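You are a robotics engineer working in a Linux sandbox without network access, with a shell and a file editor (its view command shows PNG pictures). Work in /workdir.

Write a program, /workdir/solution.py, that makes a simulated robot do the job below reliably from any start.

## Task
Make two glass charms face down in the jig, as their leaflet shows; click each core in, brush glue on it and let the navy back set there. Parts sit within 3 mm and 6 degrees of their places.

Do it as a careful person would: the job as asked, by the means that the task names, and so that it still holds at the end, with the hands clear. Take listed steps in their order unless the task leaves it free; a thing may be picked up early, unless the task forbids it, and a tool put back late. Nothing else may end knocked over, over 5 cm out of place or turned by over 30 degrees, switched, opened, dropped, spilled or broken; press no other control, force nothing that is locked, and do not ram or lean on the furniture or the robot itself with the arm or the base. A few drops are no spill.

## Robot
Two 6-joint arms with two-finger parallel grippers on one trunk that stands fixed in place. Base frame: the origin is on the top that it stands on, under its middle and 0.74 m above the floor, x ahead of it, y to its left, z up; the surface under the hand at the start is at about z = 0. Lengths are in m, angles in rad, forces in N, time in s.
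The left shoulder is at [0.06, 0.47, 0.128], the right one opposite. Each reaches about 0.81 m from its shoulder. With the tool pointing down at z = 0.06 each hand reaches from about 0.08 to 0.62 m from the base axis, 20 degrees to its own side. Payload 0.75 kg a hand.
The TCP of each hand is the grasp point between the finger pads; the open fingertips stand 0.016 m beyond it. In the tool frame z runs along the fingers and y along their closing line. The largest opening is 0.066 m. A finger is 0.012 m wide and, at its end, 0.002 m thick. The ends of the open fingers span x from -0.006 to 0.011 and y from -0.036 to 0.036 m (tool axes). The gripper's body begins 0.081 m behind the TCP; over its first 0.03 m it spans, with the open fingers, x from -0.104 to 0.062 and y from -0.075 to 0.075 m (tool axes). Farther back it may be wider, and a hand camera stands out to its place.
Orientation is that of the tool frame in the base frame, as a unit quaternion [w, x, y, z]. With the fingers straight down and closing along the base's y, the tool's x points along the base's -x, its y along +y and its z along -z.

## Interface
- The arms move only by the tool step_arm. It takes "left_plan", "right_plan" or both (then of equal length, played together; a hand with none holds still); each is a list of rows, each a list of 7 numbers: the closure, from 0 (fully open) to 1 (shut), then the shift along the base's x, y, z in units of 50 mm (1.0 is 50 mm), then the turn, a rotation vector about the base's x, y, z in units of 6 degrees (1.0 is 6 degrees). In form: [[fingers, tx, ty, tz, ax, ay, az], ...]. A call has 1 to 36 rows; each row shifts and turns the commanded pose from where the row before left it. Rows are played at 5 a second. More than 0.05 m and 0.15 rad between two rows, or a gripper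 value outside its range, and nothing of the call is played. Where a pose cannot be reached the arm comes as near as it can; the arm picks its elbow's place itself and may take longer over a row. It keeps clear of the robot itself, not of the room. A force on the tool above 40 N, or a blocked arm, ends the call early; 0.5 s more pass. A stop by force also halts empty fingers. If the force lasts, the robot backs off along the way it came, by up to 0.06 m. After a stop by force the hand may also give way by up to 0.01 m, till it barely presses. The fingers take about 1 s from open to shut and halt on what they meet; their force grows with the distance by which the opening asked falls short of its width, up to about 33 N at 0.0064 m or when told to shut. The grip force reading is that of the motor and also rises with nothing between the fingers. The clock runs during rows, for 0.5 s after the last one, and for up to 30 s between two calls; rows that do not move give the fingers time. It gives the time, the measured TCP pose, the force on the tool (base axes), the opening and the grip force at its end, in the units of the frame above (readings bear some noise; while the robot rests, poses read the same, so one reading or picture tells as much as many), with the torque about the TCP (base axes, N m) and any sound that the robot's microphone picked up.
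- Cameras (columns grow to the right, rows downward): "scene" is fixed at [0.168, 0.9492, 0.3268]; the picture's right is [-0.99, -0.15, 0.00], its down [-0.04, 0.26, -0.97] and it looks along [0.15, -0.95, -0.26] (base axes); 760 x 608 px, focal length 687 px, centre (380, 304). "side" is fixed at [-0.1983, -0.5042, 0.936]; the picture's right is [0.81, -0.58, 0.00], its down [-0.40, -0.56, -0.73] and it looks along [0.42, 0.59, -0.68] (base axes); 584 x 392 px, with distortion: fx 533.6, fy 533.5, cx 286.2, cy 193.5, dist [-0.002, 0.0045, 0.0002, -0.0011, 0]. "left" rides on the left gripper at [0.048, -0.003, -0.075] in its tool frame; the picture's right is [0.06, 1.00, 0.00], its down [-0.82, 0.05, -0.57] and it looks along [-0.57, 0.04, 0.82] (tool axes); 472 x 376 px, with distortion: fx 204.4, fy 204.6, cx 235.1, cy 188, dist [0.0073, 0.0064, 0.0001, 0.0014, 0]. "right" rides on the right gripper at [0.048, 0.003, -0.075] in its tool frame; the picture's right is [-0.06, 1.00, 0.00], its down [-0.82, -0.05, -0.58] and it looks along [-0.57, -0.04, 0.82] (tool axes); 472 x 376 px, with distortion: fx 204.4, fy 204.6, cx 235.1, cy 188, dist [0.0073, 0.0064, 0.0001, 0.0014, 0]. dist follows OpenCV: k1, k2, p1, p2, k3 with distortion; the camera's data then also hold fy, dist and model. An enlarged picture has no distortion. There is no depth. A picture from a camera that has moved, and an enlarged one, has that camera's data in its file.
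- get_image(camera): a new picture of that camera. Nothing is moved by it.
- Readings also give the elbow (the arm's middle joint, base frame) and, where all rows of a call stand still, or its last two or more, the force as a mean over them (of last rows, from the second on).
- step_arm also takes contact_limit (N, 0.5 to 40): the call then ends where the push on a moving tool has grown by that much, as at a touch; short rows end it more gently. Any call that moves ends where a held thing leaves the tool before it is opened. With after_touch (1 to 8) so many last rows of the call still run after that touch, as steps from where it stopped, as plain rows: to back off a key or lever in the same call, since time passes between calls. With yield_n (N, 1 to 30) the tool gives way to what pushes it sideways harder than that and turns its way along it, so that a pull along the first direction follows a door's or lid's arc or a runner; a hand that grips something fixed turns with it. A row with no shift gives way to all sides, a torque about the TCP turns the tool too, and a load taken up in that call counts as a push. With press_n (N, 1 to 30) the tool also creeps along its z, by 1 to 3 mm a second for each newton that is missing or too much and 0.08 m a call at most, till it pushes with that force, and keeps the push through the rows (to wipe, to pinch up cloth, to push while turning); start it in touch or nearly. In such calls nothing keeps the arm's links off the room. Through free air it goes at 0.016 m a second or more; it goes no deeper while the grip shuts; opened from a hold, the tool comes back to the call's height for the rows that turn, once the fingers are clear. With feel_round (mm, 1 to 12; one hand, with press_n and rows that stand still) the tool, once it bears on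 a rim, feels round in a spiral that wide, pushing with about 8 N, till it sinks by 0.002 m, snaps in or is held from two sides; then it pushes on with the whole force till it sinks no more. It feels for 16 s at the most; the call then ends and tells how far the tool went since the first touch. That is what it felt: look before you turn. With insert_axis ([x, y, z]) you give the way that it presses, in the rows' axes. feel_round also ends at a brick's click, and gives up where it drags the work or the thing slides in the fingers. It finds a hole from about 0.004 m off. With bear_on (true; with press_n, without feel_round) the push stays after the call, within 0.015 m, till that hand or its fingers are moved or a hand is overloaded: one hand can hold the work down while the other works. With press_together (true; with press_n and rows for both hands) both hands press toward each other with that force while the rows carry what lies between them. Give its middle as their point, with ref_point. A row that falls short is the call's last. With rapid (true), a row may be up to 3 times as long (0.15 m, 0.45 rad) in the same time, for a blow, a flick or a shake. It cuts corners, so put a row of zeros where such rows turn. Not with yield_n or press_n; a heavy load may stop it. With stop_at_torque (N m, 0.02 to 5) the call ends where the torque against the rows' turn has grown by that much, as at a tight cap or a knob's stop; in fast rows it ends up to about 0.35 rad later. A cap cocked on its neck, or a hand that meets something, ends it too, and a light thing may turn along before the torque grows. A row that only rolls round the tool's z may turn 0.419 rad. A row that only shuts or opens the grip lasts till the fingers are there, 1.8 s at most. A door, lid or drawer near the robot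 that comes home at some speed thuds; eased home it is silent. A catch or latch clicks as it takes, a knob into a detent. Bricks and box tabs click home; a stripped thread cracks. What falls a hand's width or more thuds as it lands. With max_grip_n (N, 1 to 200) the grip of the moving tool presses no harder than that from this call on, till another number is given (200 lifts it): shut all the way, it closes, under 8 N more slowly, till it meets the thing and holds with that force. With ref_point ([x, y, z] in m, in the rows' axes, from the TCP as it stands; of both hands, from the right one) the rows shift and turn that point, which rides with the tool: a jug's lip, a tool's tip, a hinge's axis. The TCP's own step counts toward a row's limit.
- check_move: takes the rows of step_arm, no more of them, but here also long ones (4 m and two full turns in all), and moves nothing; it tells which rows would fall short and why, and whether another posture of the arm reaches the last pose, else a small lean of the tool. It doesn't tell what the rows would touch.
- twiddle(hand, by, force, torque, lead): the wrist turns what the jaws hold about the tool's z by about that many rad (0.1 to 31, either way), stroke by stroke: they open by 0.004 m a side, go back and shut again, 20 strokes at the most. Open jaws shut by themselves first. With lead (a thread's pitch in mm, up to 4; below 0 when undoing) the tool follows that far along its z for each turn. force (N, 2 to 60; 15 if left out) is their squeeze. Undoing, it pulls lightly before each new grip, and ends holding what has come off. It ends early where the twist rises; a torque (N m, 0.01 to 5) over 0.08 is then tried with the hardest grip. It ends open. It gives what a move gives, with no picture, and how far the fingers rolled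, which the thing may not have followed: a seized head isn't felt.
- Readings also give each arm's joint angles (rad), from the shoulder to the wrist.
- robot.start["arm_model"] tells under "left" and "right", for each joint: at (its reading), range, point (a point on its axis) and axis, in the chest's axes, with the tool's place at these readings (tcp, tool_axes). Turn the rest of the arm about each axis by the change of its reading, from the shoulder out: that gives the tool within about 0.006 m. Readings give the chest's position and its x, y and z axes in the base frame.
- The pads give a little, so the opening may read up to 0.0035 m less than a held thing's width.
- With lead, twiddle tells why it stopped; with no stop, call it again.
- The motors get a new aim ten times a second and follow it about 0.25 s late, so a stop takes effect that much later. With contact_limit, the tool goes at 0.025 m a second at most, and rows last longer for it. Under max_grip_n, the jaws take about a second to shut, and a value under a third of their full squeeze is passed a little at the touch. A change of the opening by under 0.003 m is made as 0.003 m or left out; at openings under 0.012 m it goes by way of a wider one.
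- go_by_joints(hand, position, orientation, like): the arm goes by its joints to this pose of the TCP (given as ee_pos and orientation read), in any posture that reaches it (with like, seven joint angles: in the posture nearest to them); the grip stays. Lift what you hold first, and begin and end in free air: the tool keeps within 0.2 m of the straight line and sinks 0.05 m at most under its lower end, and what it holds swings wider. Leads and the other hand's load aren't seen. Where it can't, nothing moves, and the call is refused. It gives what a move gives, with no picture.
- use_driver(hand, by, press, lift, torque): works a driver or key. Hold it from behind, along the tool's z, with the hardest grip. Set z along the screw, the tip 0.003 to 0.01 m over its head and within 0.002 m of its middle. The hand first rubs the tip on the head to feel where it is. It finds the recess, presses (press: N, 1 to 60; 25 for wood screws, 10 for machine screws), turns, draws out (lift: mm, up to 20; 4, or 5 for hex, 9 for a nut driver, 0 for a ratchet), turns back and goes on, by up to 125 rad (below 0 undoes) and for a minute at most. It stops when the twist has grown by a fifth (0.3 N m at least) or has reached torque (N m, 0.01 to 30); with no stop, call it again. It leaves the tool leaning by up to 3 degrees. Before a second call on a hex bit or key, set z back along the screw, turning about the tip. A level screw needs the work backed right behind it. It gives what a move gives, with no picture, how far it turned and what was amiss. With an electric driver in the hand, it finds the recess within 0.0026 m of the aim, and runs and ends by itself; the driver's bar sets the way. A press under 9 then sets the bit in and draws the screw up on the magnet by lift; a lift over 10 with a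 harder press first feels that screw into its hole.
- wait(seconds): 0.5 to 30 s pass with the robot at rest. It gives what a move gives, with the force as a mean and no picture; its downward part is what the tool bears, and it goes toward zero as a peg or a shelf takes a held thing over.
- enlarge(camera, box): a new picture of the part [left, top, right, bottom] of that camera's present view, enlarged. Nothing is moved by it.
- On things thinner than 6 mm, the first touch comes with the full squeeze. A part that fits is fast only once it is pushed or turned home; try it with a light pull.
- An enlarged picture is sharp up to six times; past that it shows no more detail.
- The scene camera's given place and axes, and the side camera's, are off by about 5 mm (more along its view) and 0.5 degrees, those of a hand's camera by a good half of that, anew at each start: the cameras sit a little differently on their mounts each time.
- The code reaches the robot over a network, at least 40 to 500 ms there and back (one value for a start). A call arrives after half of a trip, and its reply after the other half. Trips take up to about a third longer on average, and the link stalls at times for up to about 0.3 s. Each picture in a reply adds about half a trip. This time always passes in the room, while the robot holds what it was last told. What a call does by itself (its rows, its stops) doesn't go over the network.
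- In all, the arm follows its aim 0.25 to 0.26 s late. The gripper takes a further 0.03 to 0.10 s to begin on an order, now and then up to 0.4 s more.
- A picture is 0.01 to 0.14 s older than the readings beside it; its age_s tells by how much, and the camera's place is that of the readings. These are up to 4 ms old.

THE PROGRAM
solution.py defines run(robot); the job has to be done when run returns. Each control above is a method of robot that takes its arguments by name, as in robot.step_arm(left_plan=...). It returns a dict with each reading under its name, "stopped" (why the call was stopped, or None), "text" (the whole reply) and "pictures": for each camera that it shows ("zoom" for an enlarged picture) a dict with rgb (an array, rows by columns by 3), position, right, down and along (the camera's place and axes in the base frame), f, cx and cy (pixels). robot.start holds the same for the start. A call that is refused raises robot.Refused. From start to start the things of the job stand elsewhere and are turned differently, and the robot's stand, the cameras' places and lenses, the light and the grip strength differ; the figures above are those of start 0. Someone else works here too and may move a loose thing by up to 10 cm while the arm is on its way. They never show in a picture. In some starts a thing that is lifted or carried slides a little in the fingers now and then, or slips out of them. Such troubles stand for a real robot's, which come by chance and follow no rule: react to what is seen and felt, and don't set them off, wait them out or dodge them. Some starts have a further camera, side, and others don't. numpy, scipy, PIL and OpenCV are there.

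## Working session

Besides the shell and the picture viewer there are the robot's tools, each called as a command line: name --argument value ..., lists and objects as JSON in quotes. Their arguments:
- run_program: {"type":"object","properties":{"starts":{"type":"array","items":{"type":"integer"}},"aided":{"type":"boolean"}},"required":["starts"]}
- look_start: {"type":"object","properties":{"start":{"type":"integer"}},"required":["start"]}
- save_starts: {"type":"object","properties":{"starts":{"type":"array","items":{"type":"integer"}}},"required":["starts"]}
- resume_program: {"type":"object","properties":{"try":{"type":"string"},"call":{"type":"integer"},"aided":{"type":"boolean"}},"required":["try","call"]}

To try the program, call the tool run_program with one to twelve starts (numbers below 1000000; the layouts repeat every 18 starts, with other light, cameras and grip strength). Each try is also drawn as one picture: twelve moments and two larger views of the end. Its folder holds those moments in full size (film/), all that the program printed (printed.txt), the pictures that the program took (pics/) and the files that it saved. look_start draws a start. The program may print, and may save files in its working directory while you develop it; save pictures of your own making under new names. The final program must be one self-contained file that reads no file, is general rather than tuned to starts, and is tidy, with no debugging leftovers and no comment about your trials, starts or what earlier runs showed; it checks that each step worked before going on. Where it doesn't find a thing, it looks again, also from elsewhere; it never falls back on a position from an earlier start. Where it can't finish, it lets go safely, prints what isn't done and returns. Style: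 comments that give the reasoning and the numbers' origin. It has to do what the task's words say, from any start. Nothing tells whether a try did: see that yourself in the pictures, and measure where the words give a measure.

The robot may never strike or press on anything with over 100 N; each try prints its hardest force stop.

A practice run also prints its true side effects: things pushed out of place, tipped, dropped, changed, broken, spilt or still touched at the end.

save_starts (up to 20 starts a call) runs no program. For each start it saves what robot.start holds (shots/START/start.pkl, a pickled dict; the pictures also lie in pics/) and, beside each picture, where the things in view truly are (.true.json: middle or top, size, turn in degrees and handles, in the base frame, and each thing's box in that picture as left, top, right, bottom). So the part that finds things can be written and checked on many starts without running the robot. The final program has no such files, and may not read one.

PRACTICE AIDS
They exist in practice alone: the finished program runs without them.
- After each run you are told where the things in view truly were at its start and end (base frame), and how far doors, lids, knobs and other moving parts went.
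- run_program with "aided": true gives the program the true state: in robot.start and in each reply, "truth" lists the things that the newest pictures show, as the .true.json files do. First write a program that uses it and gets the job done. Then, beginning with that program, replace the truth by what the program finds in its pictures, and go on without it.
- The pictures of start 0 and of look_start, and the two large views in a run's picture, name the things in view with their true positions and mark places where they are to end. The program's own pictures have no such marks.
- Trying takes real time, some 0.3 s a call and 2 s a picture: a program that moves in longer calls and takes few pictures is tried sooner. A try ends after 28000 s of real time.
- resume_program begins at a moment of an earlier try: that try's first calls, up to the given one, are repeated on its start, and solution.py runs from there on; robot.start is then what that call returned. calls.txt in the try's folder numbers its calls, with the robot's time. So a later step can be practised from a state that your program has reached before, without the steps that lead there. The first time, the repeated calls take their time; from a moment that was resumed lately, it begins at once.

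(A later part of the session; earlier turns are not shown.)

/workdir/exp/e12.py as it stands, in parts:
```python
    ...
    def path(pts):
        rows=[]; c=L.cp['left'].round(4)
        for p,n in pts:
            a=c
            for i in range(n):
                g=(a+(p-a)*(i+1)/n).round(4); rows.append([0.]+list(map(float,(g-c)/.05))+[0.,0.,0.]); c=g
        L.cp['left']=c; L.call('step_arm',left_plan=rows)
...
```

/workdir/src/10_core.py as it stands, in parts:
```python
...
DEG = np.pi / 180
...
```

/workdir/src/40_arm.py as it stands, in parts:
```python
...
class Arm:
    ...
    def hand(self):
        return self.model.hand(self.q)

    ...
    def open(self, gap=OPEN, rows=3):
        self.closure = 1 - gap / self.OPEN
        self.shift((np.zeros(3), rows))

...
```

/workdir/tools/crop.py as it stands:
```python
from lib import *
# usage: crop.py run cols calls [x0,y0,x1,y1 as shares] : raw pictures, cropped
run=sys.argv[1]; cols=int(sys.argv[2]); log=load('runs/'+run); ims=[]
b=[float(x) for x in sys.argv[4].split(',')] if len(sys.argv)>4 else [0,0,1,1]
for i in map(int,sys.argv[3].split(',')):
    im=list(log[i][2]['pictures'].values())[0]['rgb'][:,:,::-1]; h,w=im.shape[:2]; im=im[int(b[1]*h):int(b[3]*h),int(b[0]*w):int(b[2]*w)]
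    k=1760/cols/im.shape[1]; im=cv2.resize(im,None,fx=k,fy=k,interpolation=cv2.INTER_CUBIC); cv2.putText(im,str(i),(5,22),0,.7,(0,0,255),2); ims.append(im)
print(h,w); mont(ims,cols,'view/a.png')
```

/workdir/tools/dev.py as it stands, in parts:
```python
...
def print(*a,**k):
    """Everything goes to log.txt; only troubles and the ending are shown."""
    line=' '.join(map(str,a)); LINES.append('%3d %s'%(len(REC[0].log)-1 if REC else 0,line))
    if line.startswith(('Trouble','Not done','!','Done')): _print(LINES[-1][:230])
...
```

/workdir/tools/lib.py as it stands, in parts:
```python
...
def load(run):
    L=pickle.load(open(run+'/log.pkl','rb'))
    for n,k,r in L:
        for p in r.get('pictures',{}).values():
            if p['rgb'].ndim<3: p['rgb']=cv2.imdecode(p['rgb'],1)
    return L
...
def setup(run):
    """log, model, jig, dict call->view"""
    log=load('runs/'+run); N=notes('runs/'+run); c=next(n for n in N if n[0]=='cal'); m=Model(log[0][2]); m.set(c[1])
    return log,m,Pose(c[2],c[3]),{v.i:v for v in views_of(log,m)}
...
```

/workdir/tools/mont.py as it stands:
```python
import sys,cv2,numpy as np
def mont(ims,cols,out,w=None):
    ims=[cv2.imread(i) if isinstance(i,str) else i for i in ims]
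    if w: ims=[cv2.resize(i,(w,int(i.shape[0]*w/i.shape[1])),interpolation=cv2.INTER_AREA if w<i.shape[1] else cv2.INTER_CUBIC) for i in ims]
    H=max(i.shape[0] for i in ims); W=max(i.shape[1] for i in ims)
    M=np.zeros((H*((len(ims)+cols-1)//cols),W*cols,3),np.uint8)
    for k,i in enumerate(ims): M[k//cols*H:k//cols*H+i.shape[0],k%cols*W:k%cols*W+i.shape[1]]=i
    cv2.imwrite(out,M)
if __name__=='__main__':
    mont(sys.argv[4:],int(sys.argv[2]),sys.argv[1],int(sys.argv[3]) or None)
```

run_program --starts '[2,5,6,7,8,16]' --aided true

```text
start 2: the program ran to its end; ended at 993 s after 362 calls; force stops 0; side effects: none; picture: runs/031_start2/film.png
truly, at the start (base frame, m): brass bezel middle [0.177, 0.315, 0.006], turned 99.0 degrees; glass cabochon middle [0.215, 0.418, 0.018], turned -83.0 degrees; picture disc middle [0.304, 0.359, 0.019], turned -83.0 degrees; navy card back middle [0.375, 0.368, 0.019], turned -83.0 degrees; brass bezel middle [0.2, 0.001, 0.004], turned 162.0 degrees; glass cabochon middle [0.304, -0.028, 0.018], turned -93.0 degrees; picture disc middle [0.387, 0.038, 0.019], turned -93.0 degrees; navy card back middle [0.459, 0.035, 0.019], turned -93.0 degrees; inked core middle [0.295, 0.428, 0.02], turned -83.0 degrees; inked core middle [0.384, -0.032, 0.02], turned -93.0 degrees; album page middle [0.425, -0.501, 0.017], turned -90.0 degrees; album page middle [0.425, -0.413, 0.017], turned -90.0 degrees; nut board middle [0.295, -0.475, 0.004], turned -90.0 degrees; album front cover middle [0.425, -0.325, 0.018], turned -90.0 degrees; page board middle [0.425, -0.325, 0.008], turned -90.0 degrees; sample charm middle [0.368, 0.438, 0.014], turned -83.0 degrees
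truly, at the end (base frame, m): brass bezel middle [0.344, 0.251, 0.024], turned -88.0 degrees; glass cabochon middle [0.334, 0.251, 0.02], turned -90.0 degrees; picture disc middle [0.334, 0.251, 0.024], turned -90.0 degrees; navy card back middle [0.334, 0.251, 0.028], turned -90.0 degrees; brass bezel middle [0.344, 0.171, 0.024], turned -89.0 degrees; glass cabochon middle [0.335, 0.171, 0.02], turned -91.0 degrees; picture disc middle [0.335, 0.171, 0.024], turned -89.0 degrees; navy card back middle [0.334, 0.172, 0.028], turned -90.0 degrees; inked core middle [0.334, 0.25, 0.026], turned -90.0 degrees; inked core middle [0.335, 0.171, 0.026], turned -90.0 degrees; album page middle [0.425, -0.501, 0.017], turned -90.0 degrees; album page middle [0.425, -0.413, 0.017], turned -90.0 degrees; nut board middle [0.295, -0.475, 0.004], turned -90.0 degrees; album front cover middle [0.425, -0.325, 0.018], turned -90.0 degrees; left layer board middle [0.294, 0.393, 0.009], turned -83.0 degrees; page board middle [0.425, -0.325, 0.008], turned -90.0 degrees
362 Done 901

start 5: the program ran to its end; ended at 983 s after 361 calls; force stops 0; side effects: none; picture: runs/031_start5/film.png
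truly, at the start (base frame, m): brass bezel middle [0.169, 0.304, 0.008], turned 74.0 degrees; glass cabochon middle [0.226, 0.405, 0.018], turned -103.0 degrees; picture disc middle [0.288, 0.319, 0.019], turned -103.0 degrees; navy card back middle [0.358, 0.302, 0.019], turned -103.0 degrees; brass bezel middle [0.387, 0.141, 0.004], turned -44.0 degrees; glass cabochon middle [0.229, -0.065, 0.018], turned -96.0 degrees; picture disc middle [0.316, -0.003, 0.019], turned -96.0 degrees; navy card back middle [0.387, -0.011, 0.019], turned -96.0 degrees; inked core middle [0.304, 0.387, 0.02], turned -103.0 degrees; inked core middle [0.309, -0.073, 0.02], turned -96.0 degrees; album page middle [0.375, -0.463, 0.017], turned -90.0 degrees; album page middle [0.375, -0.551, 0.017], turned -90.0 degrees; album front cover middle [0.375, -0.375, 0.018], turned -90.0 degrees; album leaflet middle [0.559, -0.375, 0.133], turned -90.0 degrees; page board middle [0.375, -0.375, 0.008], turned -90.0 degrees; nut board middle [0.245, -0.525, 0.004], turned -90.0 degrees
truly, at the end (base frame, m): brass bezel middle [0.293, 0.202, 0.024], turned -83.0 degrees; glass cabochon middle [0.284, 0.201, 0.02], turned -90.0 degrees; picture disc middle [0.284, 0.201, 0.024], turned -90.0 degrees; navy card back middle [0.283, 0.201, 0.028], turned -91.0 degrees; brass bezel middle [0.294, 0.121, 0.024], turned -90.0 degrees; glass cabochon middle [0.285, 0.121, 0.02], turned -89.0 degrees; picture disc middle [0.285, 0.121, 0.024], turned -89.0 degrees; navy card back middle [0.285, 0.121, 0.028], turned -80.0 degrees; inked core middle [0.284, 0.2, 0.026], turned -91.0 degrees; inked core middle [0.285, 0.121, 0.026], turned -89.0 degrees; album page middle [0.375, -0.463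, 0.017], turned -90.0 degrees; album page middle [0.375, -0.551, 0.017], turned -90.0 degrees; album front cover middle [0.375, -0.375, 0.018], turned -90.0 degrees; album leaflet middle [0.559, -0.375, 0.133], turned -90.0 degrees; page board middle [0.375, -0.375, 0.008], turned -90.0 degrees; left layer board middle [0.291, 0.354, 0.009], turned -103.0 degrees
361 Done 891

start 6: the program ran to its end; ended at 467 s after 197 calls; force stops 5, the hardest at 40 N; side effects: none; picture: runs/031_start6/film.png
truly, at the start (base frame, m): brass bezel middle [0.405, 0.185, 0.004], turned -65.0 degrees; glass cabochon middle [0.187, 0.374, 0.018], turned -88.0 degrees; picture disc middle [0.269, 0.307, 0.019], turned -88.0 degrees; navy card back middle [0.341, 0.309, 0.019], turned -88.0 degrees; brass bezel middle [0.379, -0.065, 0.008], turned -175.0 degrees; glass cabochon middle [0.18, -0.086, 0.018], turned -80.0 degrees; picture disc middle [0.247, -0.004, 0.019], turned -80.0 degrees; navy card back middle [0.318, 0.009, 0.019], turned -80.0 degrees; inked core middle [0.267, 0.377, 0.02], turned -88.0 degrees; inked core middle [0.259, -0.073, 0.02], turned -80.0 degrees; album page middle [0.375, -0.463, 0.017], turned -90.0 degrees; album page middle [0.375, -0.551, 0.017], turned -90.0 degrees; album front cover middle [0.375, -0.375, 0.018], turned -90.0 degrees; album leaflet middle [0.559, -0.375, 0.133], turned -90.0 degrees; page board middle [0.375, -0.375, 0.008], turned -90.0 degrees; nut board middle [0.245, -0.525, 0.004], turned -90.0 degrees
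truly, at the end (base frame, m): brass bezel middle [0.294, 0.2, 0.024], turned -90.0 degrees; glass cabochon middle [0.187, 0.374, 0.018], turned -88.0 degrees; picture disc middle [0.269, 0.307, 0.019], turned -88.0 degrees; navy card back middle [0.341, 0.309, 0.019], turned -88.0 degrees; brass bezel middle [0.379, -0.065, 0.008], turned -175.0 degrees; glass cabochon middle [0.18, -0.086, 0.018], turned -80.0 degrees; picture disc middle [0.247, -0.004, 0.019], turned -80.0 degrees; navy card back middle [0.318, 0.009, 0.019], turned -80.0 degrees; inked core middle [0.267, 0.377, 0.02], turned -88.0 degrees; inked core middle [0.259, -0.073, 0.02], turned -80.0 degrees; brush glue middle [0.323, -0.062, 0.068], turned -80.0 degrees; right layer board middle [0.248, -0.039, 0.022], turned -80.0 degrees; album page middle [0.375, -0.463, 0.017], turned -90.0 degrees; spine strap middle [0.235, -0.199, 0.021], turned -90.0 degrees; album page middle [0.375, -0.199, 0.017], turned -90.0 degrees; album page middle [0.375, -0.551, 0.017], turned -90.0 degrees
solution.py:710: RuntimeWarning: Mean of empty slice.
  grain = np.abs(np.diff(seen[:3, :, 0], axis=1)).mean()
  ret = ret.dtype.type(ret / rcount)
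  return _methods._mean(a, axis=axis, dtype=dtype,
164 Trouble: there is no clear way.
193 Trouble: the arm was stopped on its way: stopped in row 8 (left hand): the force on the tool passed its limit at 40 N (the readings are from after the stop); the commanded pose is now the measured one.
194 Trouble: the arm was stopped on its way: stopped in row 3 (left hand): the force on the tool passed its limit at 40 N (the readings are from after the stop); the commanded pose is now the measured one.
195 Trouble: the arm was stopped on its way: stopped in row 3 (left hand): the force on the tool passed its limit at 40 N (the readings are from after the stop); the commanded pose is now the measured one.
196 Trouble: the arm was stopped on its way: stopped in row 3 (left hand): the force on the tool passed its limit at 40 N (the readings are from after the stop); the commanded pose is now the measured one.
197 Trouble: the arm was stopped on its way: stopped in row 4 (left hand): the force on the tool passed its limit at 40 N (the readings are from after the stop); the commanded pose is now the measured one.
197 ! rouble: the arm was stopped on its way: stopped in row 4 (left hand): the force on the tool passed its limit at 40 N (the readings are from after the stop); the commanded pose is now the measured one

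start 7: the program ran to its end; ended at 183 s after 87 calls; force stops 0; side effects: none; picture: runs/031_start7/film.png
truly, at the start (base frame, m): brass bezel middle [0.403, 0.253, 0.004], turned -39.0 degrees; glass cabochon middle [0.202, 0.436, 0.018], turned -87.0 degrees; picture disc middle [0.285, 0.37, 0.019], turned -87.0 degrees; navy card back middle [0.357, 0.373, 0.019], turned -87.0 degrees; brass bezel middle [0.284, -0.033, 0.012], turned 48.0 degrees; glass cabochon middle [0.194, -0.042, 0.018], turned -109.0 degrees; picture disc middle [0.292, -0.002, 0.019], turned -109.0 degrees; navy card back middle [0.361, -0.026, 0.019], turned -109.0 degrees; inked core middle [0.282, 0.44, 0.02], turned -87.0 degrees; inked core middle [0.27, -0.068, 0.02], turned -109.0 degrees; brush glue middle [0.331, -0.089, 0.068], turned -109.0 degrees; right layer board middle [0.276, -0.034, 0.022], turned -109.0 degrees; sample charm middle [0.355, 0.443, 0.014], turned -87.0 degrees; left layer board middle [0.278, 0.405, 0.009], turned -87.0 degrees; spine strap middle [0.235, -0.199, 0.021], turned -90.0 degrees; album page middle [0.375, -0.199, 0.017], turned -90.0 degrees
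truly, at the end (base frame, m): brass bezel middle [0.294, 0.2, 0.024], turned -91.0 degrees; glass cabochon middle [0.202, 0.436, 0.018], turned -87.0 degrees; picture disc middle [0.285, 0.37, 0.019], turned -87.0 degrees; navy card back middle [0.357, 0.373, 0.019], turned -87.0 degrees; brass bezel middle [0.284, -0.033, 0.012], turned 48.0 degrees; glass cabochon middle [0.194, -0.042, 0.018], turned -109.0 degrees; picture disc middle [0.292, -0.002, 0.019], turned -109.0 degrees; navy card back middle [0.361, -0.026, 0.019], turned -109.0 degrees; inked core middle [0.282, 0.44, 0.02], turned -87.0 degrees; inked core middle [0.27, -0.068, 0.02], turned -109.0 degrees; brush glue middle [0.331, -0.089, 0.068], turned -109.0 degrees; right layer board middle [0.276, -0.034, 0.022], turned -109.0 degrees; spine strap middle [0.235, -0.199, 0.021], turned -90.0 degrees; album page middle [0.375, -0.199, 0.017], turned -90.0 degrees; trim board middle [0.235, -0.225, 0.008], turned -90.0 degrees; flower medallion middle [0.235, -0.249, 0.02], turned -90.0 degrees
 52 Trouble: the held thing has left the fingers.
 87 ! clear(side)
    ~~~~~~~~~~~~~~~^^^^^^
  File "solution.py", line 1389, in pull_clear
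    raise Lost(f"the {SIDE_NAMES[side]} bezel can't be reached")
<run_path>.Lost: the right bezel can't be reached

start 8: the program ran to its end; ended at 750 s after 335 calls; force stops 0; side effects: none; picture: runs/031_start8/film.png
truly, at the start (base frame, m): brass bezel middle [0.463, 0.216, 0.004], turned -27.0 degrees; glass cabochon middle [0.276, 0.457, 0.018], turned -111.0 degrees; picture disc middle [0.326, 0.363, 0.019], turned -111.0 degrees; navy card back middle [0.393, 0.337, 0.019], turned -111.0 degrees; brass bezel middle [0.267, 0.132, 0.004], turned -153.0 degrees; glass cabochon middle [0.228, -0.057, 0.018], turned -95.0 degrees; picture disc middle [0.314, 0.006, 0.019], turned -95.0 degrees; navy card back middle [0.386, 0.0, 0.019], turned -95.0 degrees; inked core middle [0.351, 0.428, 0.02], turned -111.0 degrees; inked core middle [0.308, -0.064, 0.02], turned -95.0 degrees; album page middle [0.425, -0.463, 0.017], turned -90.0 degrees; album page middle [0.425, -0.551, 0.017], turned -90.0 degrees; album front cover middle [0.425, -0.375, 0.018], turned -90.0 degrees; page board middle [0.425, -0.375, 0.008], turned -90.0 degrees; nut board middle [0.295, -0.525, 0.004], turned -90.0 degrees; album back cover middle [0.285, -0.375, 0.012], turned -90.0 degrees
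truly, at the end (base frame, m): brass bezel middle [0.344, 0.2, 0.024], turned -90.0 degrees; glass cabochon middle [0.335, 0.2, 0.02], turned -89.0 degrees; picture disc middle [0.335, 0.2, 0.024], turned -90.0 degrees; navy card back middle [0.393, 0.337, 0.019], turned -111.0 degrees; brass bezel middle [0.344, 0.12, 0.024], turned -90.0 degrees; glass cabochon middle [0.334, 0.121, 0.023], turned -84.0 degrees; picture disc middle [0.334, 0.12, 0.027], turned -98.0 degrees; navy card back middle [0.386, 0.0, 0.019], turned -95.0 degrees; inked core middle [0.335, 0.2, 0.026], turned -89.0 degrees; inked core middle [0.334, 0.122, 0.03], turned -95.0 degrees; right layer board middle [0.306, -0.029, 0.022], turned -95.0 degrees; album page middle [0.425, -0.463, 0.017], turned -90.0 degrees; brush glue middle [0.373, -0.069, 0.068], turned -95.0 degrees; album page middle [0.425, -0.551, 0.017], turned -90.0 degrees; album front cover middle [0.425, -0.375, 0.018], turned -90.0 degrees; page board middle [0.425, -0.375, 0.008], turned -90.0 degrees
270 Trouble: the right core didn't click.
283 Trouble: the right core didn't click.
296 Trouble: the right core didn't click.
309 Trouble: the right core didn't click.
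322 Trouble: the right core didn't click.
335 Trouble: the right core didn't click.
335 ! e 1298, in persist
    return step(*arguments)
  File "solution.py", line 1531, in click
    raise Trouble(f"the {SIDE_NAMES[side]} core didn't click")
<run_path>.Trouble: the right core didn't click

start 16: the program ran to its end; ended at 1087 s after 374 calls; force stops 0; side effects: none; picture: runs/031_start16/film.png
truly, at the start (base frame, m): brass bezel middle [0.233, 0.377, 0.012], turned 33.0 degrees; glass cabochon middle [0.208, 0.458, 0.018], turned -102.0 degrees; picture disc middle [0.272, 0.373, 0.019], turned -102.0 degrees; navy card back middle [0.343, 0.359, 0.019], turned -102.0 degrees; brass bezel middle [0.392, 0.03, 0.009], turned -95.0 degrees; glass cabochon middle [0.25, -0.094, 0.018], turned -87.0 degrees; picture disc middle [0.327, -0.021, 0.019], turned -87.0 degrees; navy card back middle [0.399, -0.017, 0.019], turned -87.0 degrees; inked core middle [0.287, 0.442, 0.02], turned -102.0 degrees; inked core middle [0.33, -0.091, 0.02], turned -87.0 degrees; album page middle [0.375, -0.463, 0.017], turned -90.0 degrees; album page middle [0.375, -0.551, 0.017], turned -90.0 degrees; album front cover middle [0.375, -0.375, 0.018], turned -90.0 degrees; album leaflet middle [0.559, -0.375, 0.133], turned -90.0 degrees; page board middle [0.375, -0.375, 0.008], turned -90.0 degrees; nut board middle [0.245, -0.525, 0.004], turned -90.0 degrees
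truly, at the end (base frame, m): brass bezel middle [0.295, 0.2, 0.024], turned -90.0 degrees; glass cabochon middle [0.285, 0.2, 0.02], turned -89.0 degrees; picture disc middle [0.285, 0.2, 0.024], turned -92.0 degrees; navy card back middle [0.284, 0.201, 0.028], turned -91.0 degrees; brass bezel middle [0.294, 0.121, 0.024], turned -90.0 degrees; glass cabochon middle [0.285, 0.121, 0.02], turned -90.0 degrees; picture disc middle [0.284, 0.121, 0.024], turned -90.0 degrees; navy card back middle [0.284, 0.121, 0.028], turned -83.0 degrees; inked core middle [0.285, 0.2, 0.026], turned -92.0 degrees; inked core middle [0.285, 0.121, 0.026], turned -89.0 degrees; album page middle [0.375, -0.463, 0.017], turned -90.0 degrees; album page middle [0.375, -0.551, 0.017], turned -90.0 degrees; album front cover middle [0.375, -0.375, 0.018], turned -90.0 degrees; album leaflet middle [0.559, -0.375, 0.133], turned -90.0 degrees; page board middle [0.375, -0.375, 0.008], turned -90.0 degrees; nut board middle [0.245, -0.525, 0.004], turned -90.0 degrees
374 Done 994
```

```bash
cd /workdir && cut -c1-170 runs/031_start5/log.txt | grep -v nest | sed 's/TRUE.*\(...([^)]*)\)$/TRUE \1/' | sed -n '2,200p'
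```

```text
 42   examine bezel [184.53 298.76   5.06] 14 0.88 [0.22 0.79 0.05 0.31]
 46 bezel 1 [-0.06  0.26  0.4 ] 0.99 yaw 26 lean 0 [0.3  0.87 0.05 0.29]
 52    pick [ 0.36  0.03 -0.22]
 56    held [-1.6   0.   -0.28] 1.1 0.92
 57   tab 15 0.59
 60    held [0.3 0.  0.2] -0.3 0.92
 61   tab 0 0.59
 64    lay [-0.27  0.31  0.17]
 69    inspect tab 7 0.54 TRUE bra(293,201 y-83 t0 z28)
 73   examine bezel [384.28 129.15   0.06] 0 0.95 [0.09 0.77 0.03 0.28]
 77 bezel -1 [ 0.02  0.27 -0.17] 0.91 yaw 18 lean 0 [0.07 0.77 0.02 0.3 ]
 83    pick [-0.08 -0.07  0.07]
 87    held [ 0.76  0.52 -0.09] -0.2 0.89
 88   tab 1 0.59
 92    lay [-0.28 -0.15  0.75]
 97    inspect tab 1 0.53 TRUE bra(295,120 y-90 t0 z28)
101 glass 1 [-0.96 -0.47  0.44] 0.96 yaw -49 lean 0 [0.42 0.07 0.04 1.  ]
106    pick [ 0.3  -0.07 -0.25]
110    held [0.5  0.05 0.59] 1.9 0.9
115    lay [-0.32 -0.48 -0.27]
120    inspect tab 7 0.54 TRUE gla(284,200 y-91 t0 z23)
124 glass -1 [ 0.34 -0.63 -0.37] 0.98 yaw -57 lean 0 [0.34 0.11 0.04 0.78]
133    pick [-0.46  0.26 -0.74]
137    held [-0.17  0.08  1.06] 1.4 0.85
140    lay [-0.19  0.28 -0.83]
145    inspect tab 1 0.53 TRUE gla(285,120 y-89 t0 z23)
149 picture 1 [-0.8   0.14  0.8 ] 1.0 yaw -49 lean 0 [0.1  0.1  0.01 0.01]
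155    pick [-0.73 -0.14  0.03]
159    held [0.01 0.13 0.15] -0.2 0.96
161    lay [-0.49 -0.01 -0.29]
166    inspect tab 7 0.53 TRUE pic(284,200 y-91 t0 z24)
170 picture -1 [ 0.39 -0.14 -0.18] 1.0 yaw -57 lean 15 [0.11 0.11 0.01 0.02]
177    pick [0.72 0.26 0.14]
181    held [-0.15  0.31  0.09] 1.1 0.84
184    lay [ 0.15 -0.18  0.31]
189    inspect tab 1 0.55 TRUE pic(285,120 y-90 t0 z24)
193 core 1 [-0.66 -0.54  0.99] 0.9 yaw -49 lean 0 [0.73 0.78 0.03 0.16]
198    pick [-0.38  0.28  0.1 ]
202    held [ 0.84  0.29 -0.09] -0.9 0.95
204    lay [ 0.09 -0.   -0.19]
209    inspect tab 7 0.53 TRUE ink(284,200 y-91 t0 z29)
216   click 18 [ 1.1  -1.68 -1.2 ]
222 core -1 [ 0.46 -0.04 -0.06] 0.96 yaw -42 lean 20 [0.82 0.83 0.03 0.17]
227    pick [-0.24 -0.61 -0.41]
231    held [-0.3   0.04  0.64] 0.2 0.98
234    lay [ 0.    0.05 -0.26]
239    inspect tab 1 0.54 TRUE ink(285,121 y-88 t0 z29)
246   click 18 [ 0.3  -1.38 -1.26]
252   holder [ 0.22 -0.71 -1.12] 0.92
252   standing 0.82 1
262   brush tip moved [0.9  0.57 0.05] 0.82
265    stroke [-0.05  0.16 -0.2 ] [ -0.27 -10.13   0.53]
270    stroke [ 0.24 -0.17  0.03] [-8.35 -5.88  0.08]
275    stroke [ 0.09 -0.4   0.62] [-10.99   2.3   -0.25]
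279   glued 0.4
283   brush tip moved [ 2.32 -0.25  0.02] 0.83
286    stroke [-0.84 -0.54 -0.04] [-1.55 -9.68 -1.69]
291    stroke [-0.43  0.55 -0.23] [-8.45 -5.23 -0.09]
296    stroke [ 0.89 -0.41  0.43] [-11.39   4.13  -0.81]
300   glued 0.22
304   holder [-0.4  -0.12 -0.63] 0.95
304   brush tip moved [-3.85 -0.47  1.4 ] 0.81
310   holder [ 0.12  0.69 -1.12] 0.93
310   standing 0.83 3
315 back 1 [-0.89  0.04  0.75] 0.82 yaw -49 lean 0 [0.05 0.06 0.32 0.31]
320    pick [ 0.48  0.58 -0.36]
324    held [-0.78  0.22  1.08] 0.7 1.0
326    lay [ 0.37 -0.15 -0.12]
331    inspect tab 7 0.52 TRUE ink(284,200 y-91 t0 z28)
335 back -1 [-0.44  1.65 -0.1 ] 0.86 yaw -57 lean 20 [0.04 0.08 0.29 0.31]
342    pick [-0.41 -0.33 -0.52]
346    held [-3.31  0.17  0.57] 2.7 0.8
352    lay [-0.28  0.06  0.35]
357    inspect tab 1 0.54 TRUE ink(285,121 y-89 t0 z28)
361 Done 891
```

```bash
cd /workdir && cut -c1-150 runs/031_start6/log.txt | sed -n '2,60p' | grep -v '^  '; cut -c1-150 runs/031_start7/log.txt | sed -n '2,22p'
```

```text
 42   examine bezel [401.08 174.69  -0.01] 0 0.92 [0.05 0.75 0.02 0.24]
 46 bezel 1 [ 0.21  0.1  -0.01] 0.93 yaw -19 lean 0 [0.04 0.75 0.02 0.26]
 50    pick [-0.49 -0.46 -0.01]
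 54    held [-0.1  -0.23  0.2 ] 0.6 0.93
 55   tab 0 0.59
 58    lay [ 0.21 -0.02 -0.47]
 63    nest [-0.29 -0.13  0.3 ] 0.98 [-0.2 -0.1] 0.96
 63    inspect tab 0 0.54 TRUE bra(294,200 y-90 t0 z28)
 67   examine bezel [374.67 -53.53   5.67] 30 0.24 [0.07 0.71 0.03 0.29]
 79 board 1 [0.03 0.28 0.  ] 0
 79 board -1 [-0.35  0.73 -0.  ] 0
 81   ring [379.7 -61.8  11. ] 0.91
 85   examine bezel [377.63 -56.19   3.01] 11 0.46 [0.04 0.03 0.03 0.07]
 85   ring [380.4 -49.2  20. ] 0.53
 90   examine bezel [379.56 -57.38   8.33] 22 0.47 [0.05 0.23 0.02 0.18]
 90   ring [304.1 -94.7   3. ] 0.47
 94   examine bezel [300.2  -88.18  10.17] 29 0.17 [0.22 0.25 0.05 0.05]
 96   ring [326.9 -95.8   3. ] 0.51
100   examine bezel [329.36 -89.64   5.23] 10 0.21 [0.17 0.16 0.05 0.04]
100   ring [368.2 -51.   11. ] 0.45
104   examine bezel [378.91 -57.86   9.73] 11 0.57 [0.46 0.79 0.05 0.23]
104   ring [ 460.6 -236.5   20. ] 0.33
106   ring [333.9 -60.9  20. ] 0.26
108   ring [ 270.4 -198.     3. ] 0.47
112   examine bezel [ 269.7  -198.87   -1.47] 3 0.3 [0.35 0.44 0.06 0.07]
112   ring [ 351.6 -215.5   11. ] 0.41
116   examine bezel [ 350.64 -216.95    3.2 ] 2 0.37 [0.35 0.34 0.05 0.04]
116   ring [341.8 -70.6   3. ] 0.39
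120   examine bezel [343.61 -72.86   5.5 ] 12 0.31 [nan nan nan nan]
122   ring [261.3 -89.6   3. ] 0.96
126   examine bezel [263.08 -78.95   4.31] 10 0.33 [0.73 0.88 0.03 0.08]
126   ring [344.6 -98.    3. ] 0.49
130   examine bezel [341.83 -97.99   7.88] 27 0.18 [-0.01  0.13  0.07  0.05]
130   ring [329.2  -0.7   3. ] 0.43
134   examine bezel [321.73   0.45  -1.63] 2 0.48 [0.02 0.01 0.26 0.16]
136   ring [299.6 114.   20. ] 0.28
138   ring [297.  201.5   3. ] 0.62
142   examine bezel [291.65 194.11  12.45] 10 0.64 [0.41 1.01 0.07 0.46]
142   ring [287.9 184.7  20. ] 0.52
146   examine bezel [289.55 194.54  20.31] 1 0.92 [0.48 1.07 0.06 0.3 ]
146   ring [293.5 121.7  20. ] 0.51
150   examine bezel [291.25 122.47  12.15] 16 0.37 [0.45 0.47 0.07 0.07]
152   ring [190.8 -92.3   3. ] 0.52
156   examine bezel [183.68 -93.13   0.29] 5 0.48 [0.34 0.15 0.04 0.25]
156   ring [ 204.8 -198.     3. ] 0.5
160   examine bezel [ 207.9  -192.2    16.29] 28 0.35 [0.82 0.68 0.1  0.09]
160   ring [172.6 -95.8  20. ] 0.46
164   examine bezel [181.43 -94.17  -2.41] 1 0.51 [0.35 0.18 0.05 0.27]
164 Trouble: there is no clear way.
169   examine bezel [379.33 -62.32   4.38] 12 0.5 [0.03 0.73 0.02 0.25]
181 board 1 [ 0.   -0.01 -0.  ] 0
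181 board -1 [-0.26  0.17 -0.  ] 0
183   ring [379.7 -61.8  11. ] 0.92
187   examine bezel [379.59 -62.83   5.46] 12 0.54 [0.04 0.03 0.05 0.06]
187   ring [379.7 -49.2  20. ] 0.52
192   examine bezel [374.74 -56.14   0.13] 12 0.56 [0.04 0.04 0.05 0.06]
192   ring [304.1 -94.7   3. ] 0.47
193 Trouble: the arm was stopped on its way: stopped in row 8 (left hand): the force on the tool passed its limit at 40 N (the readings are from after
194 Trouble: the arm was stopped on its way: stopped in row 3 (left hand): the force on the tool passed its limit at 40 N (the readings are from after
 43   examine bezel [392.2  242.92   0.04] 1 0.95 [0.06 0.75 0.02 0.22]
 47 bezel 1 [-0.04 -0.28 -0.04] 0.98 yaw 9 lean 0 [0.07 0.8  0.03 0.23]
 52 Trouble: the held thing has left the fingers.
 59   examine bezel [389.67 241.95   0.61] 2 0.93 [0.05 0.75 0.01 0.29]
 63 bezel 1 [ 0.05 -0.19 -0.57] 0.99 yaw 9 lean 0 [0.07 0.8  0.02 0.26]
 69    pick [-0.55 -0.5  -0.01]
 73    held [-0.4  -0.06  0.29] -0.4 0.89
 74   tab 0 0.59
 78    lay [-0.44 -0.29  0.58]
 83    nest [-0.19 -0.05  0.27] 0.82 [-0.35 -0.11] 0.96
 83    inspect tab -1 0.56 TRUE bra(294,200 y-91 t0 z28)
 87   examine bezel [285.47 -40.8    8.12] 0 0.79 [0.24 0.98 0.04 0.39]
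 87 ! clear(side)
    ~~~~~~~~~~~~~~~^^^^^^
  File "solution.py", line 1389, in pull_clear
    raise Lost(f"the {SIDE_NAMES[side]} bezel can't be reached")
<run_path>.Lost: the right bezel can't be reached

Traceback (most recent call last):
  File "solution.py", line 1669, in run
    try: experiment(rec)
```

```bash
cd /workdir && python tools/crop.py 031_start6 4 65,67,81,83,85,102,104,185 && cp view/a.png view/b.png; python - <<'E'
import sys; sys.path.insert(0,'tools')
from lib import *
log,m,jig,V=setup('031_start6')
for i in (65,67,83,85,185,187,190,192):
    if i in V: v=V[i]; print(i,v.q,v.hand.p*1e3,round(v.hand.slant/DEG))
for i in range(191,198):
    r=log[i][2]
    if 'left_ee_pos' in r: print(i,len(log[i][1].get('left_plan',[])),r['left_ee_pos'],r['left_joint angles'],r['left_contact_force'],r['left_ft_torque'])
E
python tools/crop.py 031_start5 4 46,56,57,61,69,335,346,357
```

```text
376 472
65 [0.92 1.1  0.24 0.15 1.76 1.93] [393.05 -32.47  81.05] 169
67 [ 0.89  0.95  0.27  0.3   1.72 -1.  ] [386.83 -42.85 168.81] 157
83 [0.92 0.97 0.27 0.21 1.71 2.08] [390.29 -44.66 153.51] 161
85 [ 0.89  1.11  0.34  0.29  1.67 -1.08] [389.84 -40.91  56.34] 161
185 [0.92 0.98 0.25 0.21 1.71 2.08] [391.23 -45.25 156.69] 161
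187 [ 0.89  1.01  0.47  0.29  1.6  -1.09] [389.23 -40.69  73.96] 160
190 [0.94 0.99 0.28 0.14 1.74 2.1 ] [388.95 -36.73 135.79] 167
192 [0.93 0.95 0.22 0.19 1.78 0.97] [383.14 -35.36 180.71] 162
191 31 [0.3859, -0.0241, 0.1794] [0.927, 0.948, 0.0, 0.22, 0.187, 1.784, 0.969] [-2.0, 2.5, 2.3] [-0.15, -0.17, 0.14]
193 14 [0.3086, -0.0598, 0.1746] [1.251, 1.005, 0.0, 0.145, -0.368, 1.854, 1.089] [8.7, -25.6, 14.3] [-0.23, -0.08, -0.07]
194 20 [0.3091, -0.0542, 0.1608] [1.255, 1.026, 0.0, 0.155, -0.396, 1.878, 1.07] [8.6, -24.1, 13.8] [-0.23, 0.0, -0.08]
195 22 [0.3086, -0.0514, 0.1556] [1.255, 1.033, 0.0, 0.162, -0.401, 1.892, 1.056] [1.9, -7.9, 6.9] [-0.16, -0.16, -0.05]
196 22 [0.3086, -0.0455, 0.1444] [1.255, 1.054, 0.0, 0.161, -0.417, 1.92, 1.042] [2.5, -7.8, 6.2] [-0.17, -0.18, -0.05]
197 18 [0.3092, -0.0391, 0.1368] [1.246, 1.063, 0.0, 0.164, -0.405, 1.946, 1.068] [5.7, -15.7, 9.7] [-0.19, -0.06, -0.07]
376 472
```

View /workdir/view/b.png

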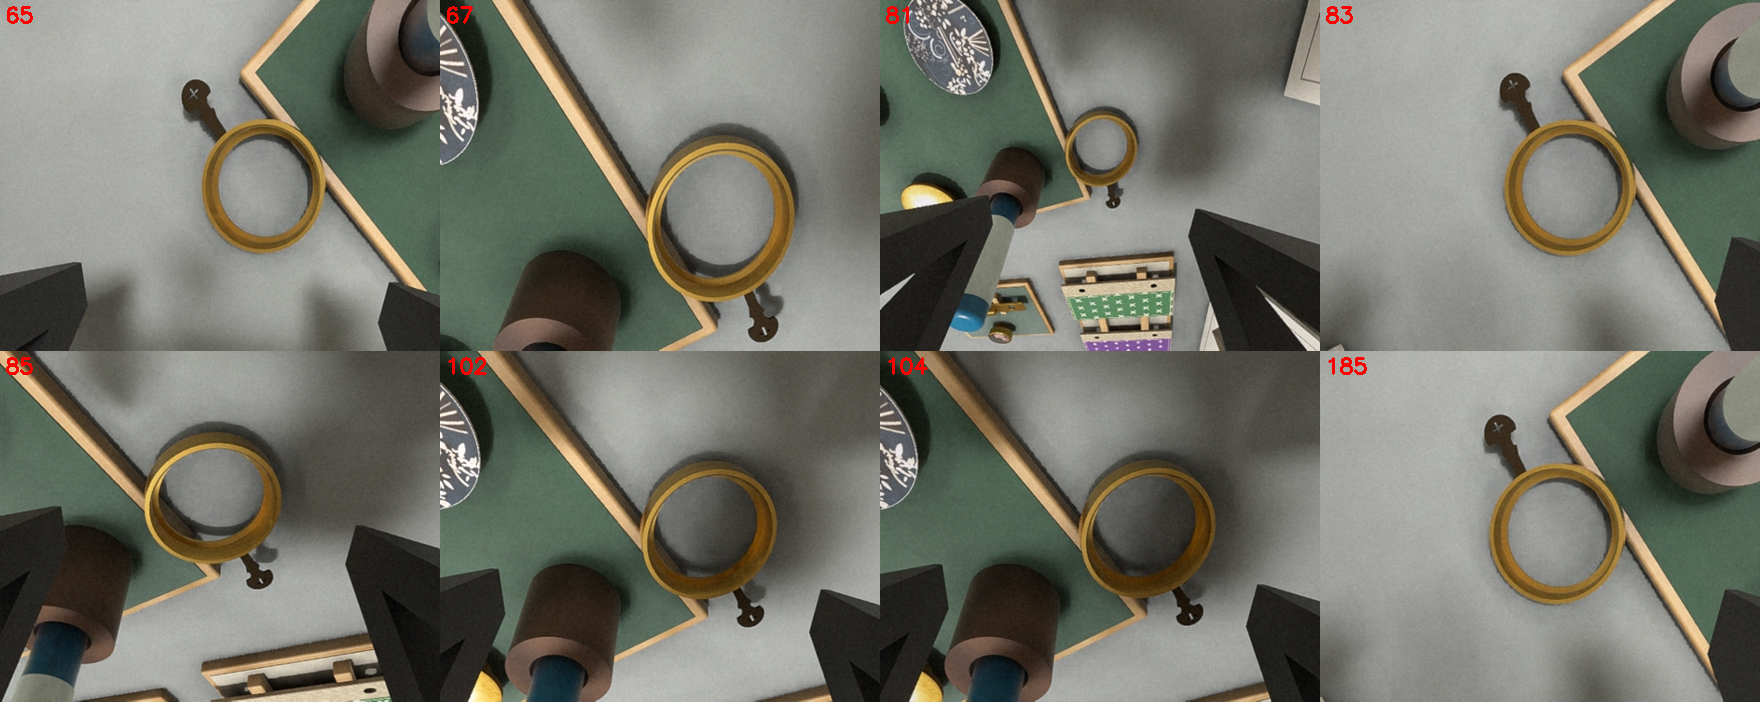

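View /workdir/view/a.png

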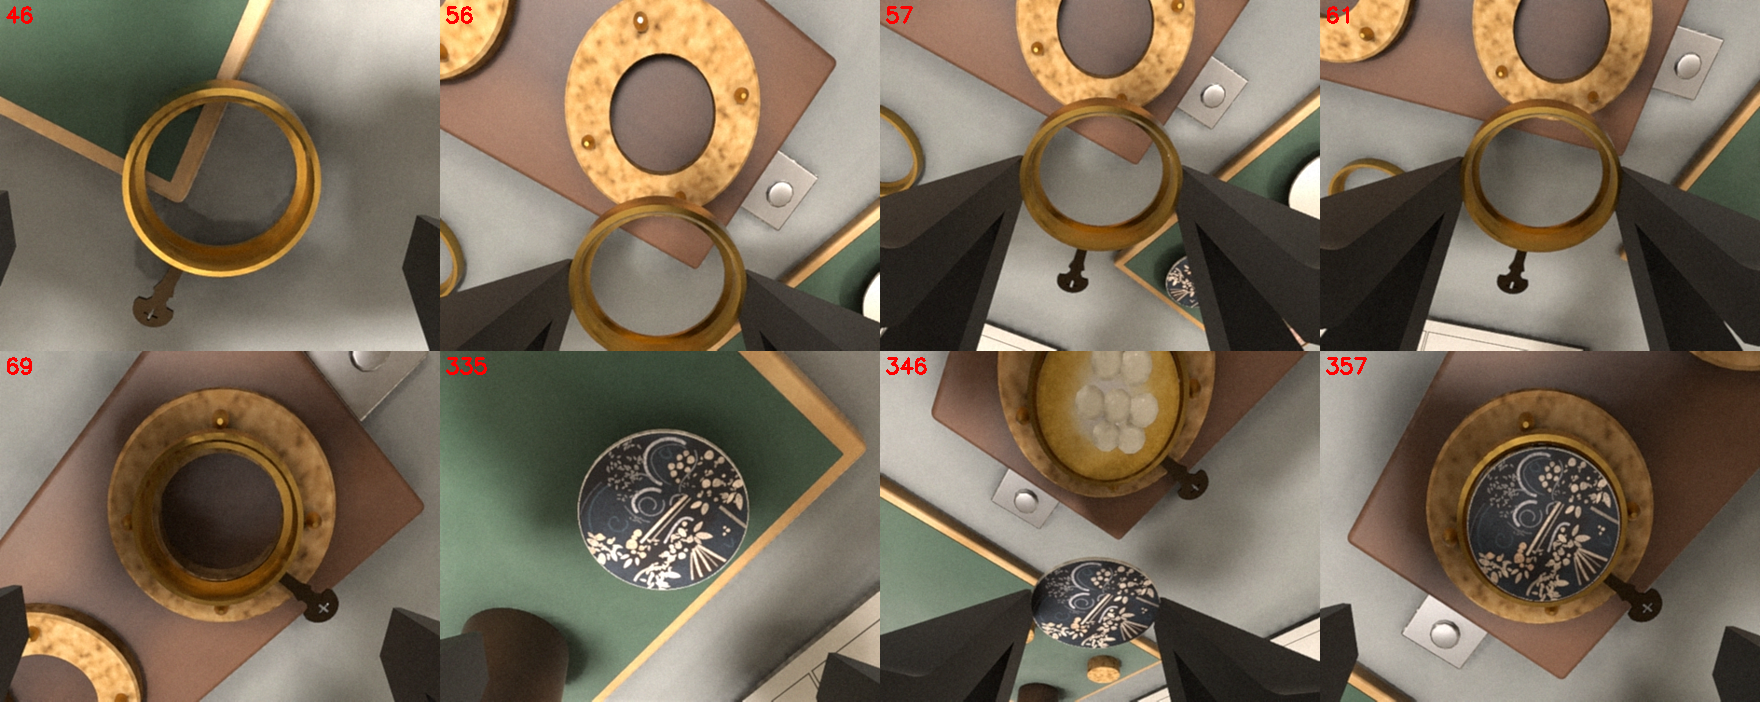

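```bash
cd /workdir && cat > tools/held.py <<'E'
import sys,re,glob
for f in sorted(glob.glob(f'/workdir/runs/{sys.argv[1]}*/log.txt')):
    print(f.split('/')[-2]); row=None
    for l in open(f):
        w=l.split()
        if len(w)<2: continue
        if w[1] in('bezel','glass','picture','core','back') and 'yaw' in w:
            if row: print(row)
            row='%4s %-7s%3s y%4s l%3s'%(w[0],w[1],w[2],w[w.index('yaw')+1],w[w.index('lean')+1]); name=w[1][:3].replace('cor','ink').replace('bez','bra').replace('bac','nav')
        elif row and w[1] in('pick','held','lay','tab'):
            v=[float(x) for x in re.findall(r'-?\d+\.?\d*',l.split(w[1])[1])]; row+=' %s '%w[1]+' '.join('%4.1f'%x for x in v[:4 if w[1]=='held' else 3 if w[1]!='tab' else 1])
        elif row and w[1]=='inspect': row+=' -> '+' '.join(re.findall(name+r'\([^)]*\)',l))
        elif row and w[1]=='Trouble:': row+=' !'+l.split('Trouble:')[1][:25].strip()
    print(row)
E
python tools/held.py 031_start[28]; python tools/held.py 031_start16
python - <<'E'
import sys; sys.path.insert(0,'/workdir/tools')
from lib import *
log=load('runs/031_start5')
for i in list(range(50,70))+list(range(340,358)):
    n,k,r=log[i]; T=[t for t in r.get('truth',[]) if t['name']==('brass bezel' if i<100 else 'navy card back')]
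    if 'left_finger_gap' in r: print(i,round(r['time'],1),r['left_finger_gap'],r['left_gripper_force'],end=' | ')
    elif T: print(i,[(t['centre'],t['yaw'],t['tilt']) for t in T])
E
```

```text
031_start2
  46 bezel    1 y  -9 l  0 pick -0.5 -0.5 -0.3 held -0.5  0.1 -0.4  0.7 tab  2.0 lay  0.8 -1.3  0.6 -> bra(345,251 y-87 t0 z28)
  77 bezel   -1 y -18 l  0 pick  0.2 -0.4 -0.4 held -0.8 -0.5 -0.3 -0.5 tab  0.0 lay  0.0 -0.4 -0.5 -> bra(344,171 y-89 t0 z28)
 101 glass    1 y -39 l  0 pick  0.2 -0.4  0.1 held -0.5 -0.1  0.7  1.6 lay  0.1  0.4 -0.5 -> gla(336,250 y-89 t0 z23)
 123 glass   -1 y -48 l  0 pick -0.2 -0.5  0.6 held -0.5  0.3  0.9  1.3 lay  0.1 -0.2  0.6 -> gla(335,171 y-91 t0 z23)
 143 picture  1 y -39 l  0 pick -0.4 -0.1  0.4 held  0.0 -0.2  0.5 -0.5 lay -0.1  0.4 -0.5 -> pic(335,251 y-90 t0 z24)
 164 picture -1 y -48 l 15 pick -0.4  0.5  0.6 held -0.4  0.0  0.4 -0.4 lay -0.0 -0.0 -0.2 -> pic(335,170 y-90 t0 z24)
 189 core     1 y -39 l  0 pick  0.2  0.2  0.3 held  0.6  0.1  0.0 -2.3 lay  0.2 -0.6  0.4 -> ink(335,250 y-90 t0 z29)
 223 core    -1 y -33 l 20 pick  0.2  0.4  0.0 held -0.4 -0.1  0.2 -0.1 lay -0.2  0.0  0.1 -> ink(335,171 y-90 t0 z29)
 319 back     1 y -39 l  0 pick  0.3  0.1  0.6 held -1.0  0.0  1.4 -0.5 lay -0.2  0.3 -0.7 -> nav(334,251 y-90 t0 z29)
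 341 back    -1 y -63 l 20 pick  0.3  0.7 -0.5 held -0.6 -0.3 -0.1  1.4 lay  0.3 -0.1  0.2 -> nav(334,172 y-90 t0 z29)
031_start8
  64 bezel    1 y   0 l  0 pick -0.0  0.6  0.2 held -0.1 -0.1  0.6 -0.4 tab  0.0 lay  0.3 -0.5  0.1 -> bra(344,201 y-90 t0 z28)
  93 bezel   -1 y  23 l -5 pick  0.1 -0.4 -0.3 held  0.0 -0.0  0.4  0.3 tab -1.0 lay  0.2 -0.5  0.3 -> bra(344,120 y-91 t0 z28)
 114 glass    1 y -45 l  0 pick -0.3 -0.2 -0.5 held  0.1 -0.6  0.4  1.5 lay -0.2  0.2 -0.5 -> gla(335,201 y-89 t0 z23)
 135 glass   -1 y -52 l  0 pick  0.2 -0.1  0.8 held -0.6  0.1  2.1  2.2 lay  0.4 -1.3  1.2 -> gla(335,122 y-86 t13 z32)
 161 picture  1 y -45 l  0 pick -0.1 -0.5 -0.4 held  0.7 -0.3  0.0 -0.1 lay  0.2  0.1 -0.9 -> pic(335,201 y-89 t0 z24)
 182 picture -1 y -52 l 15 pick  0.1  0.3  0.4 held -0.5 -0.5 -0.0 -0.0 lay -0.3  0.5 -0.4 -> pic(335,120 y-91 t14 z33)
 207 core     1 y -45 l  0 pick  0.4 -0.6 -0.1 held  0.4 -0.2 -0.4 -2.3 lay -0.4 -0.1 -0.2 -> ink(335,200 y-89 t0 z29)
 240 core    -1 y -37 l 20 pick -0.0  0.3  0.4 held -0.4 -0.4  0.3  0.4 lay -0.4  0.3  0.2 -> ink(335,121 y-90 t11 z36) !the right core didn't cl !the right core didn't cl !the right core didn't cl !the right core didn't cl !the right core didn't cl !the right core didn't cl
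031_start16
  58 bezel    1 y-155 l  0 pick  0.4  0.1  0.6 held  0.6 -0.4 -0.1  0.9 tab -3.0 held -0.1  0.1 -0.1 -0.1 tab  3.0 held  0.4  0.0 -0.0  0.6 tab -2.0 lay -0.3 -0.1  0.2 -> bra(295,199 y-90 t0 z28)
  94 bezel   -1 y -27 l 10 pick -0.3 -0.5  0.1 held  0.3  0.0  0.1  0.3 tab  0.0 lay -0.1  0.2 -0.3 -> bra(294,119 y-90 t0 z28)
 118 glass    1 y  -5 l  0 pick  0.7 -0.1 -0.3 held  0.4 -0.0  0.6  1.8 lay  0.5 -0.1  0.1 -> gla(285,199 y-90 t0 z23)
 137 glass   -1 y -57 l 10 pick  0.1  0.3 -0.5 held -0.5 -0.3  0.5 -0.4 lay -0.2  0.4 -1.3 -> gla(285,120 y-90 t0 z23)
 164 picture  1 y -50 l  0 pick  0.2  0.5  0.2 held  0.3 -0.0 -0.2 -0.3 lay  0.4 -0.1 -0.5 -> pic(285,200 y-92 t0 z24)
 185 picture -1 y -57 l 15 pick -0.4 -0.6  0.4 held  0.1 -0.1  0.3 -0.5 lay -0.3  0.2  0.3 -> pic(285,120 y-90 t0 z24)
 205 core     1 y -50 l  0 pick  0.4 -0.2 -0.2 held  0.1 -0.1 -0.1  1.6 lay  0.1 -0.5 -0.3 -> ink(285,200 y-92 t0 z29)
 236 core    -1 y -42 l 20 pick -0.3  0.2 -0.1 held -1.3 -0.1  0.4  0.2 lay  0.2  0.1  0.4 -> ink(285,120 y-88 t0 z29)
 333 back     1 y -50 l  0 pick  0.1 -0.8  0.4 held  0.1  0.0  0.1  1.3 lay  0.0 -0.4  0.4 -> nav(284,201 y-91 t0 z29)
 353 back    -1 y -57 l 20 pick -0.3  0.6 -0.1 held -2.6 -0.2  1.3  1.8 lay -0.0  0.2  0.3 -> nav(284,121 y-83 t0 z29)
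50 91.6 0.05 0.1 | 51 93.0 0.0418 9.5 | 52 95.3 0.0418 9.5 | 53 102.0 0.0418 9.5 | 54 102.9 0.0418 10.4 | 55 107.6 0.0418 9.7 | 56 [([0.324, 0.217, 0.069], -75.0, 1), ([0.387, 0.141, 0.004], -44.0, 0)]
57 [([0.324, 0.217, 0.069], -75.0, 1), ([0.387, 0.141, 0.004], -44.0, 0)]
58 109.3 0.0418 8.9 | 59 114.0 0.0418 9.9 | 60 [([0.326, 0.201, 0.069], -90.0, 1), ([0.387, 0.141, 0.004], -44.0, 0)]
61 [([0.326, 0.201, 0.069], -90.0, 1), ([0.387, 0.141, 0.004], -44.0, 0)]
62 119.0 0.0418 9.8 | 63 123.7 0.0418 10.2 | 64 125.9 0.0418 9.9 | 65 127.0 0.05 0.0 | 66 129.2 0.05 0.1 | 67 131.4 0.0659 0.1 | 68 133.9 0.0659 0.1 | 69 [([0.293, 0.201, 0.024], -83.0, 0), ([0.387, 0.141, 0.004], -44.0, 0)]
340 843.1 0.0511 0.0 | 341 844.9 0.037 6.7 | 342 847.2 0.037 5.7 | 343 848.8 0.037 6.1 | 344 849.7 0.037 6.0 | 345 854.3 0.037 6.3 | 346 [([0.283, 0.201, 0.028], -91.0, 0), ([0.304, 0.091, 0.068], -80.0, 2)]
347 859.2 0.037 6.2 | 348 863.9 0.037 5.8 | 349 868.5 0.037 6.1 | 350 873.2 0.037 6.2 | 351 877.8 0.037 5.9 | 352 882.5 0.037 6.4 | 353 883.5 0.0451 0.2 | 354 885.8 0.0451 0.0 | 355 887.2 0.0659 0.0 | 356 888.7 0.0659 0.1 | 357 [([0.283, 0.201, 0.028], -91.0, 0), ([0.285, 0.121, 0.028], -80.0, 0)]
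```

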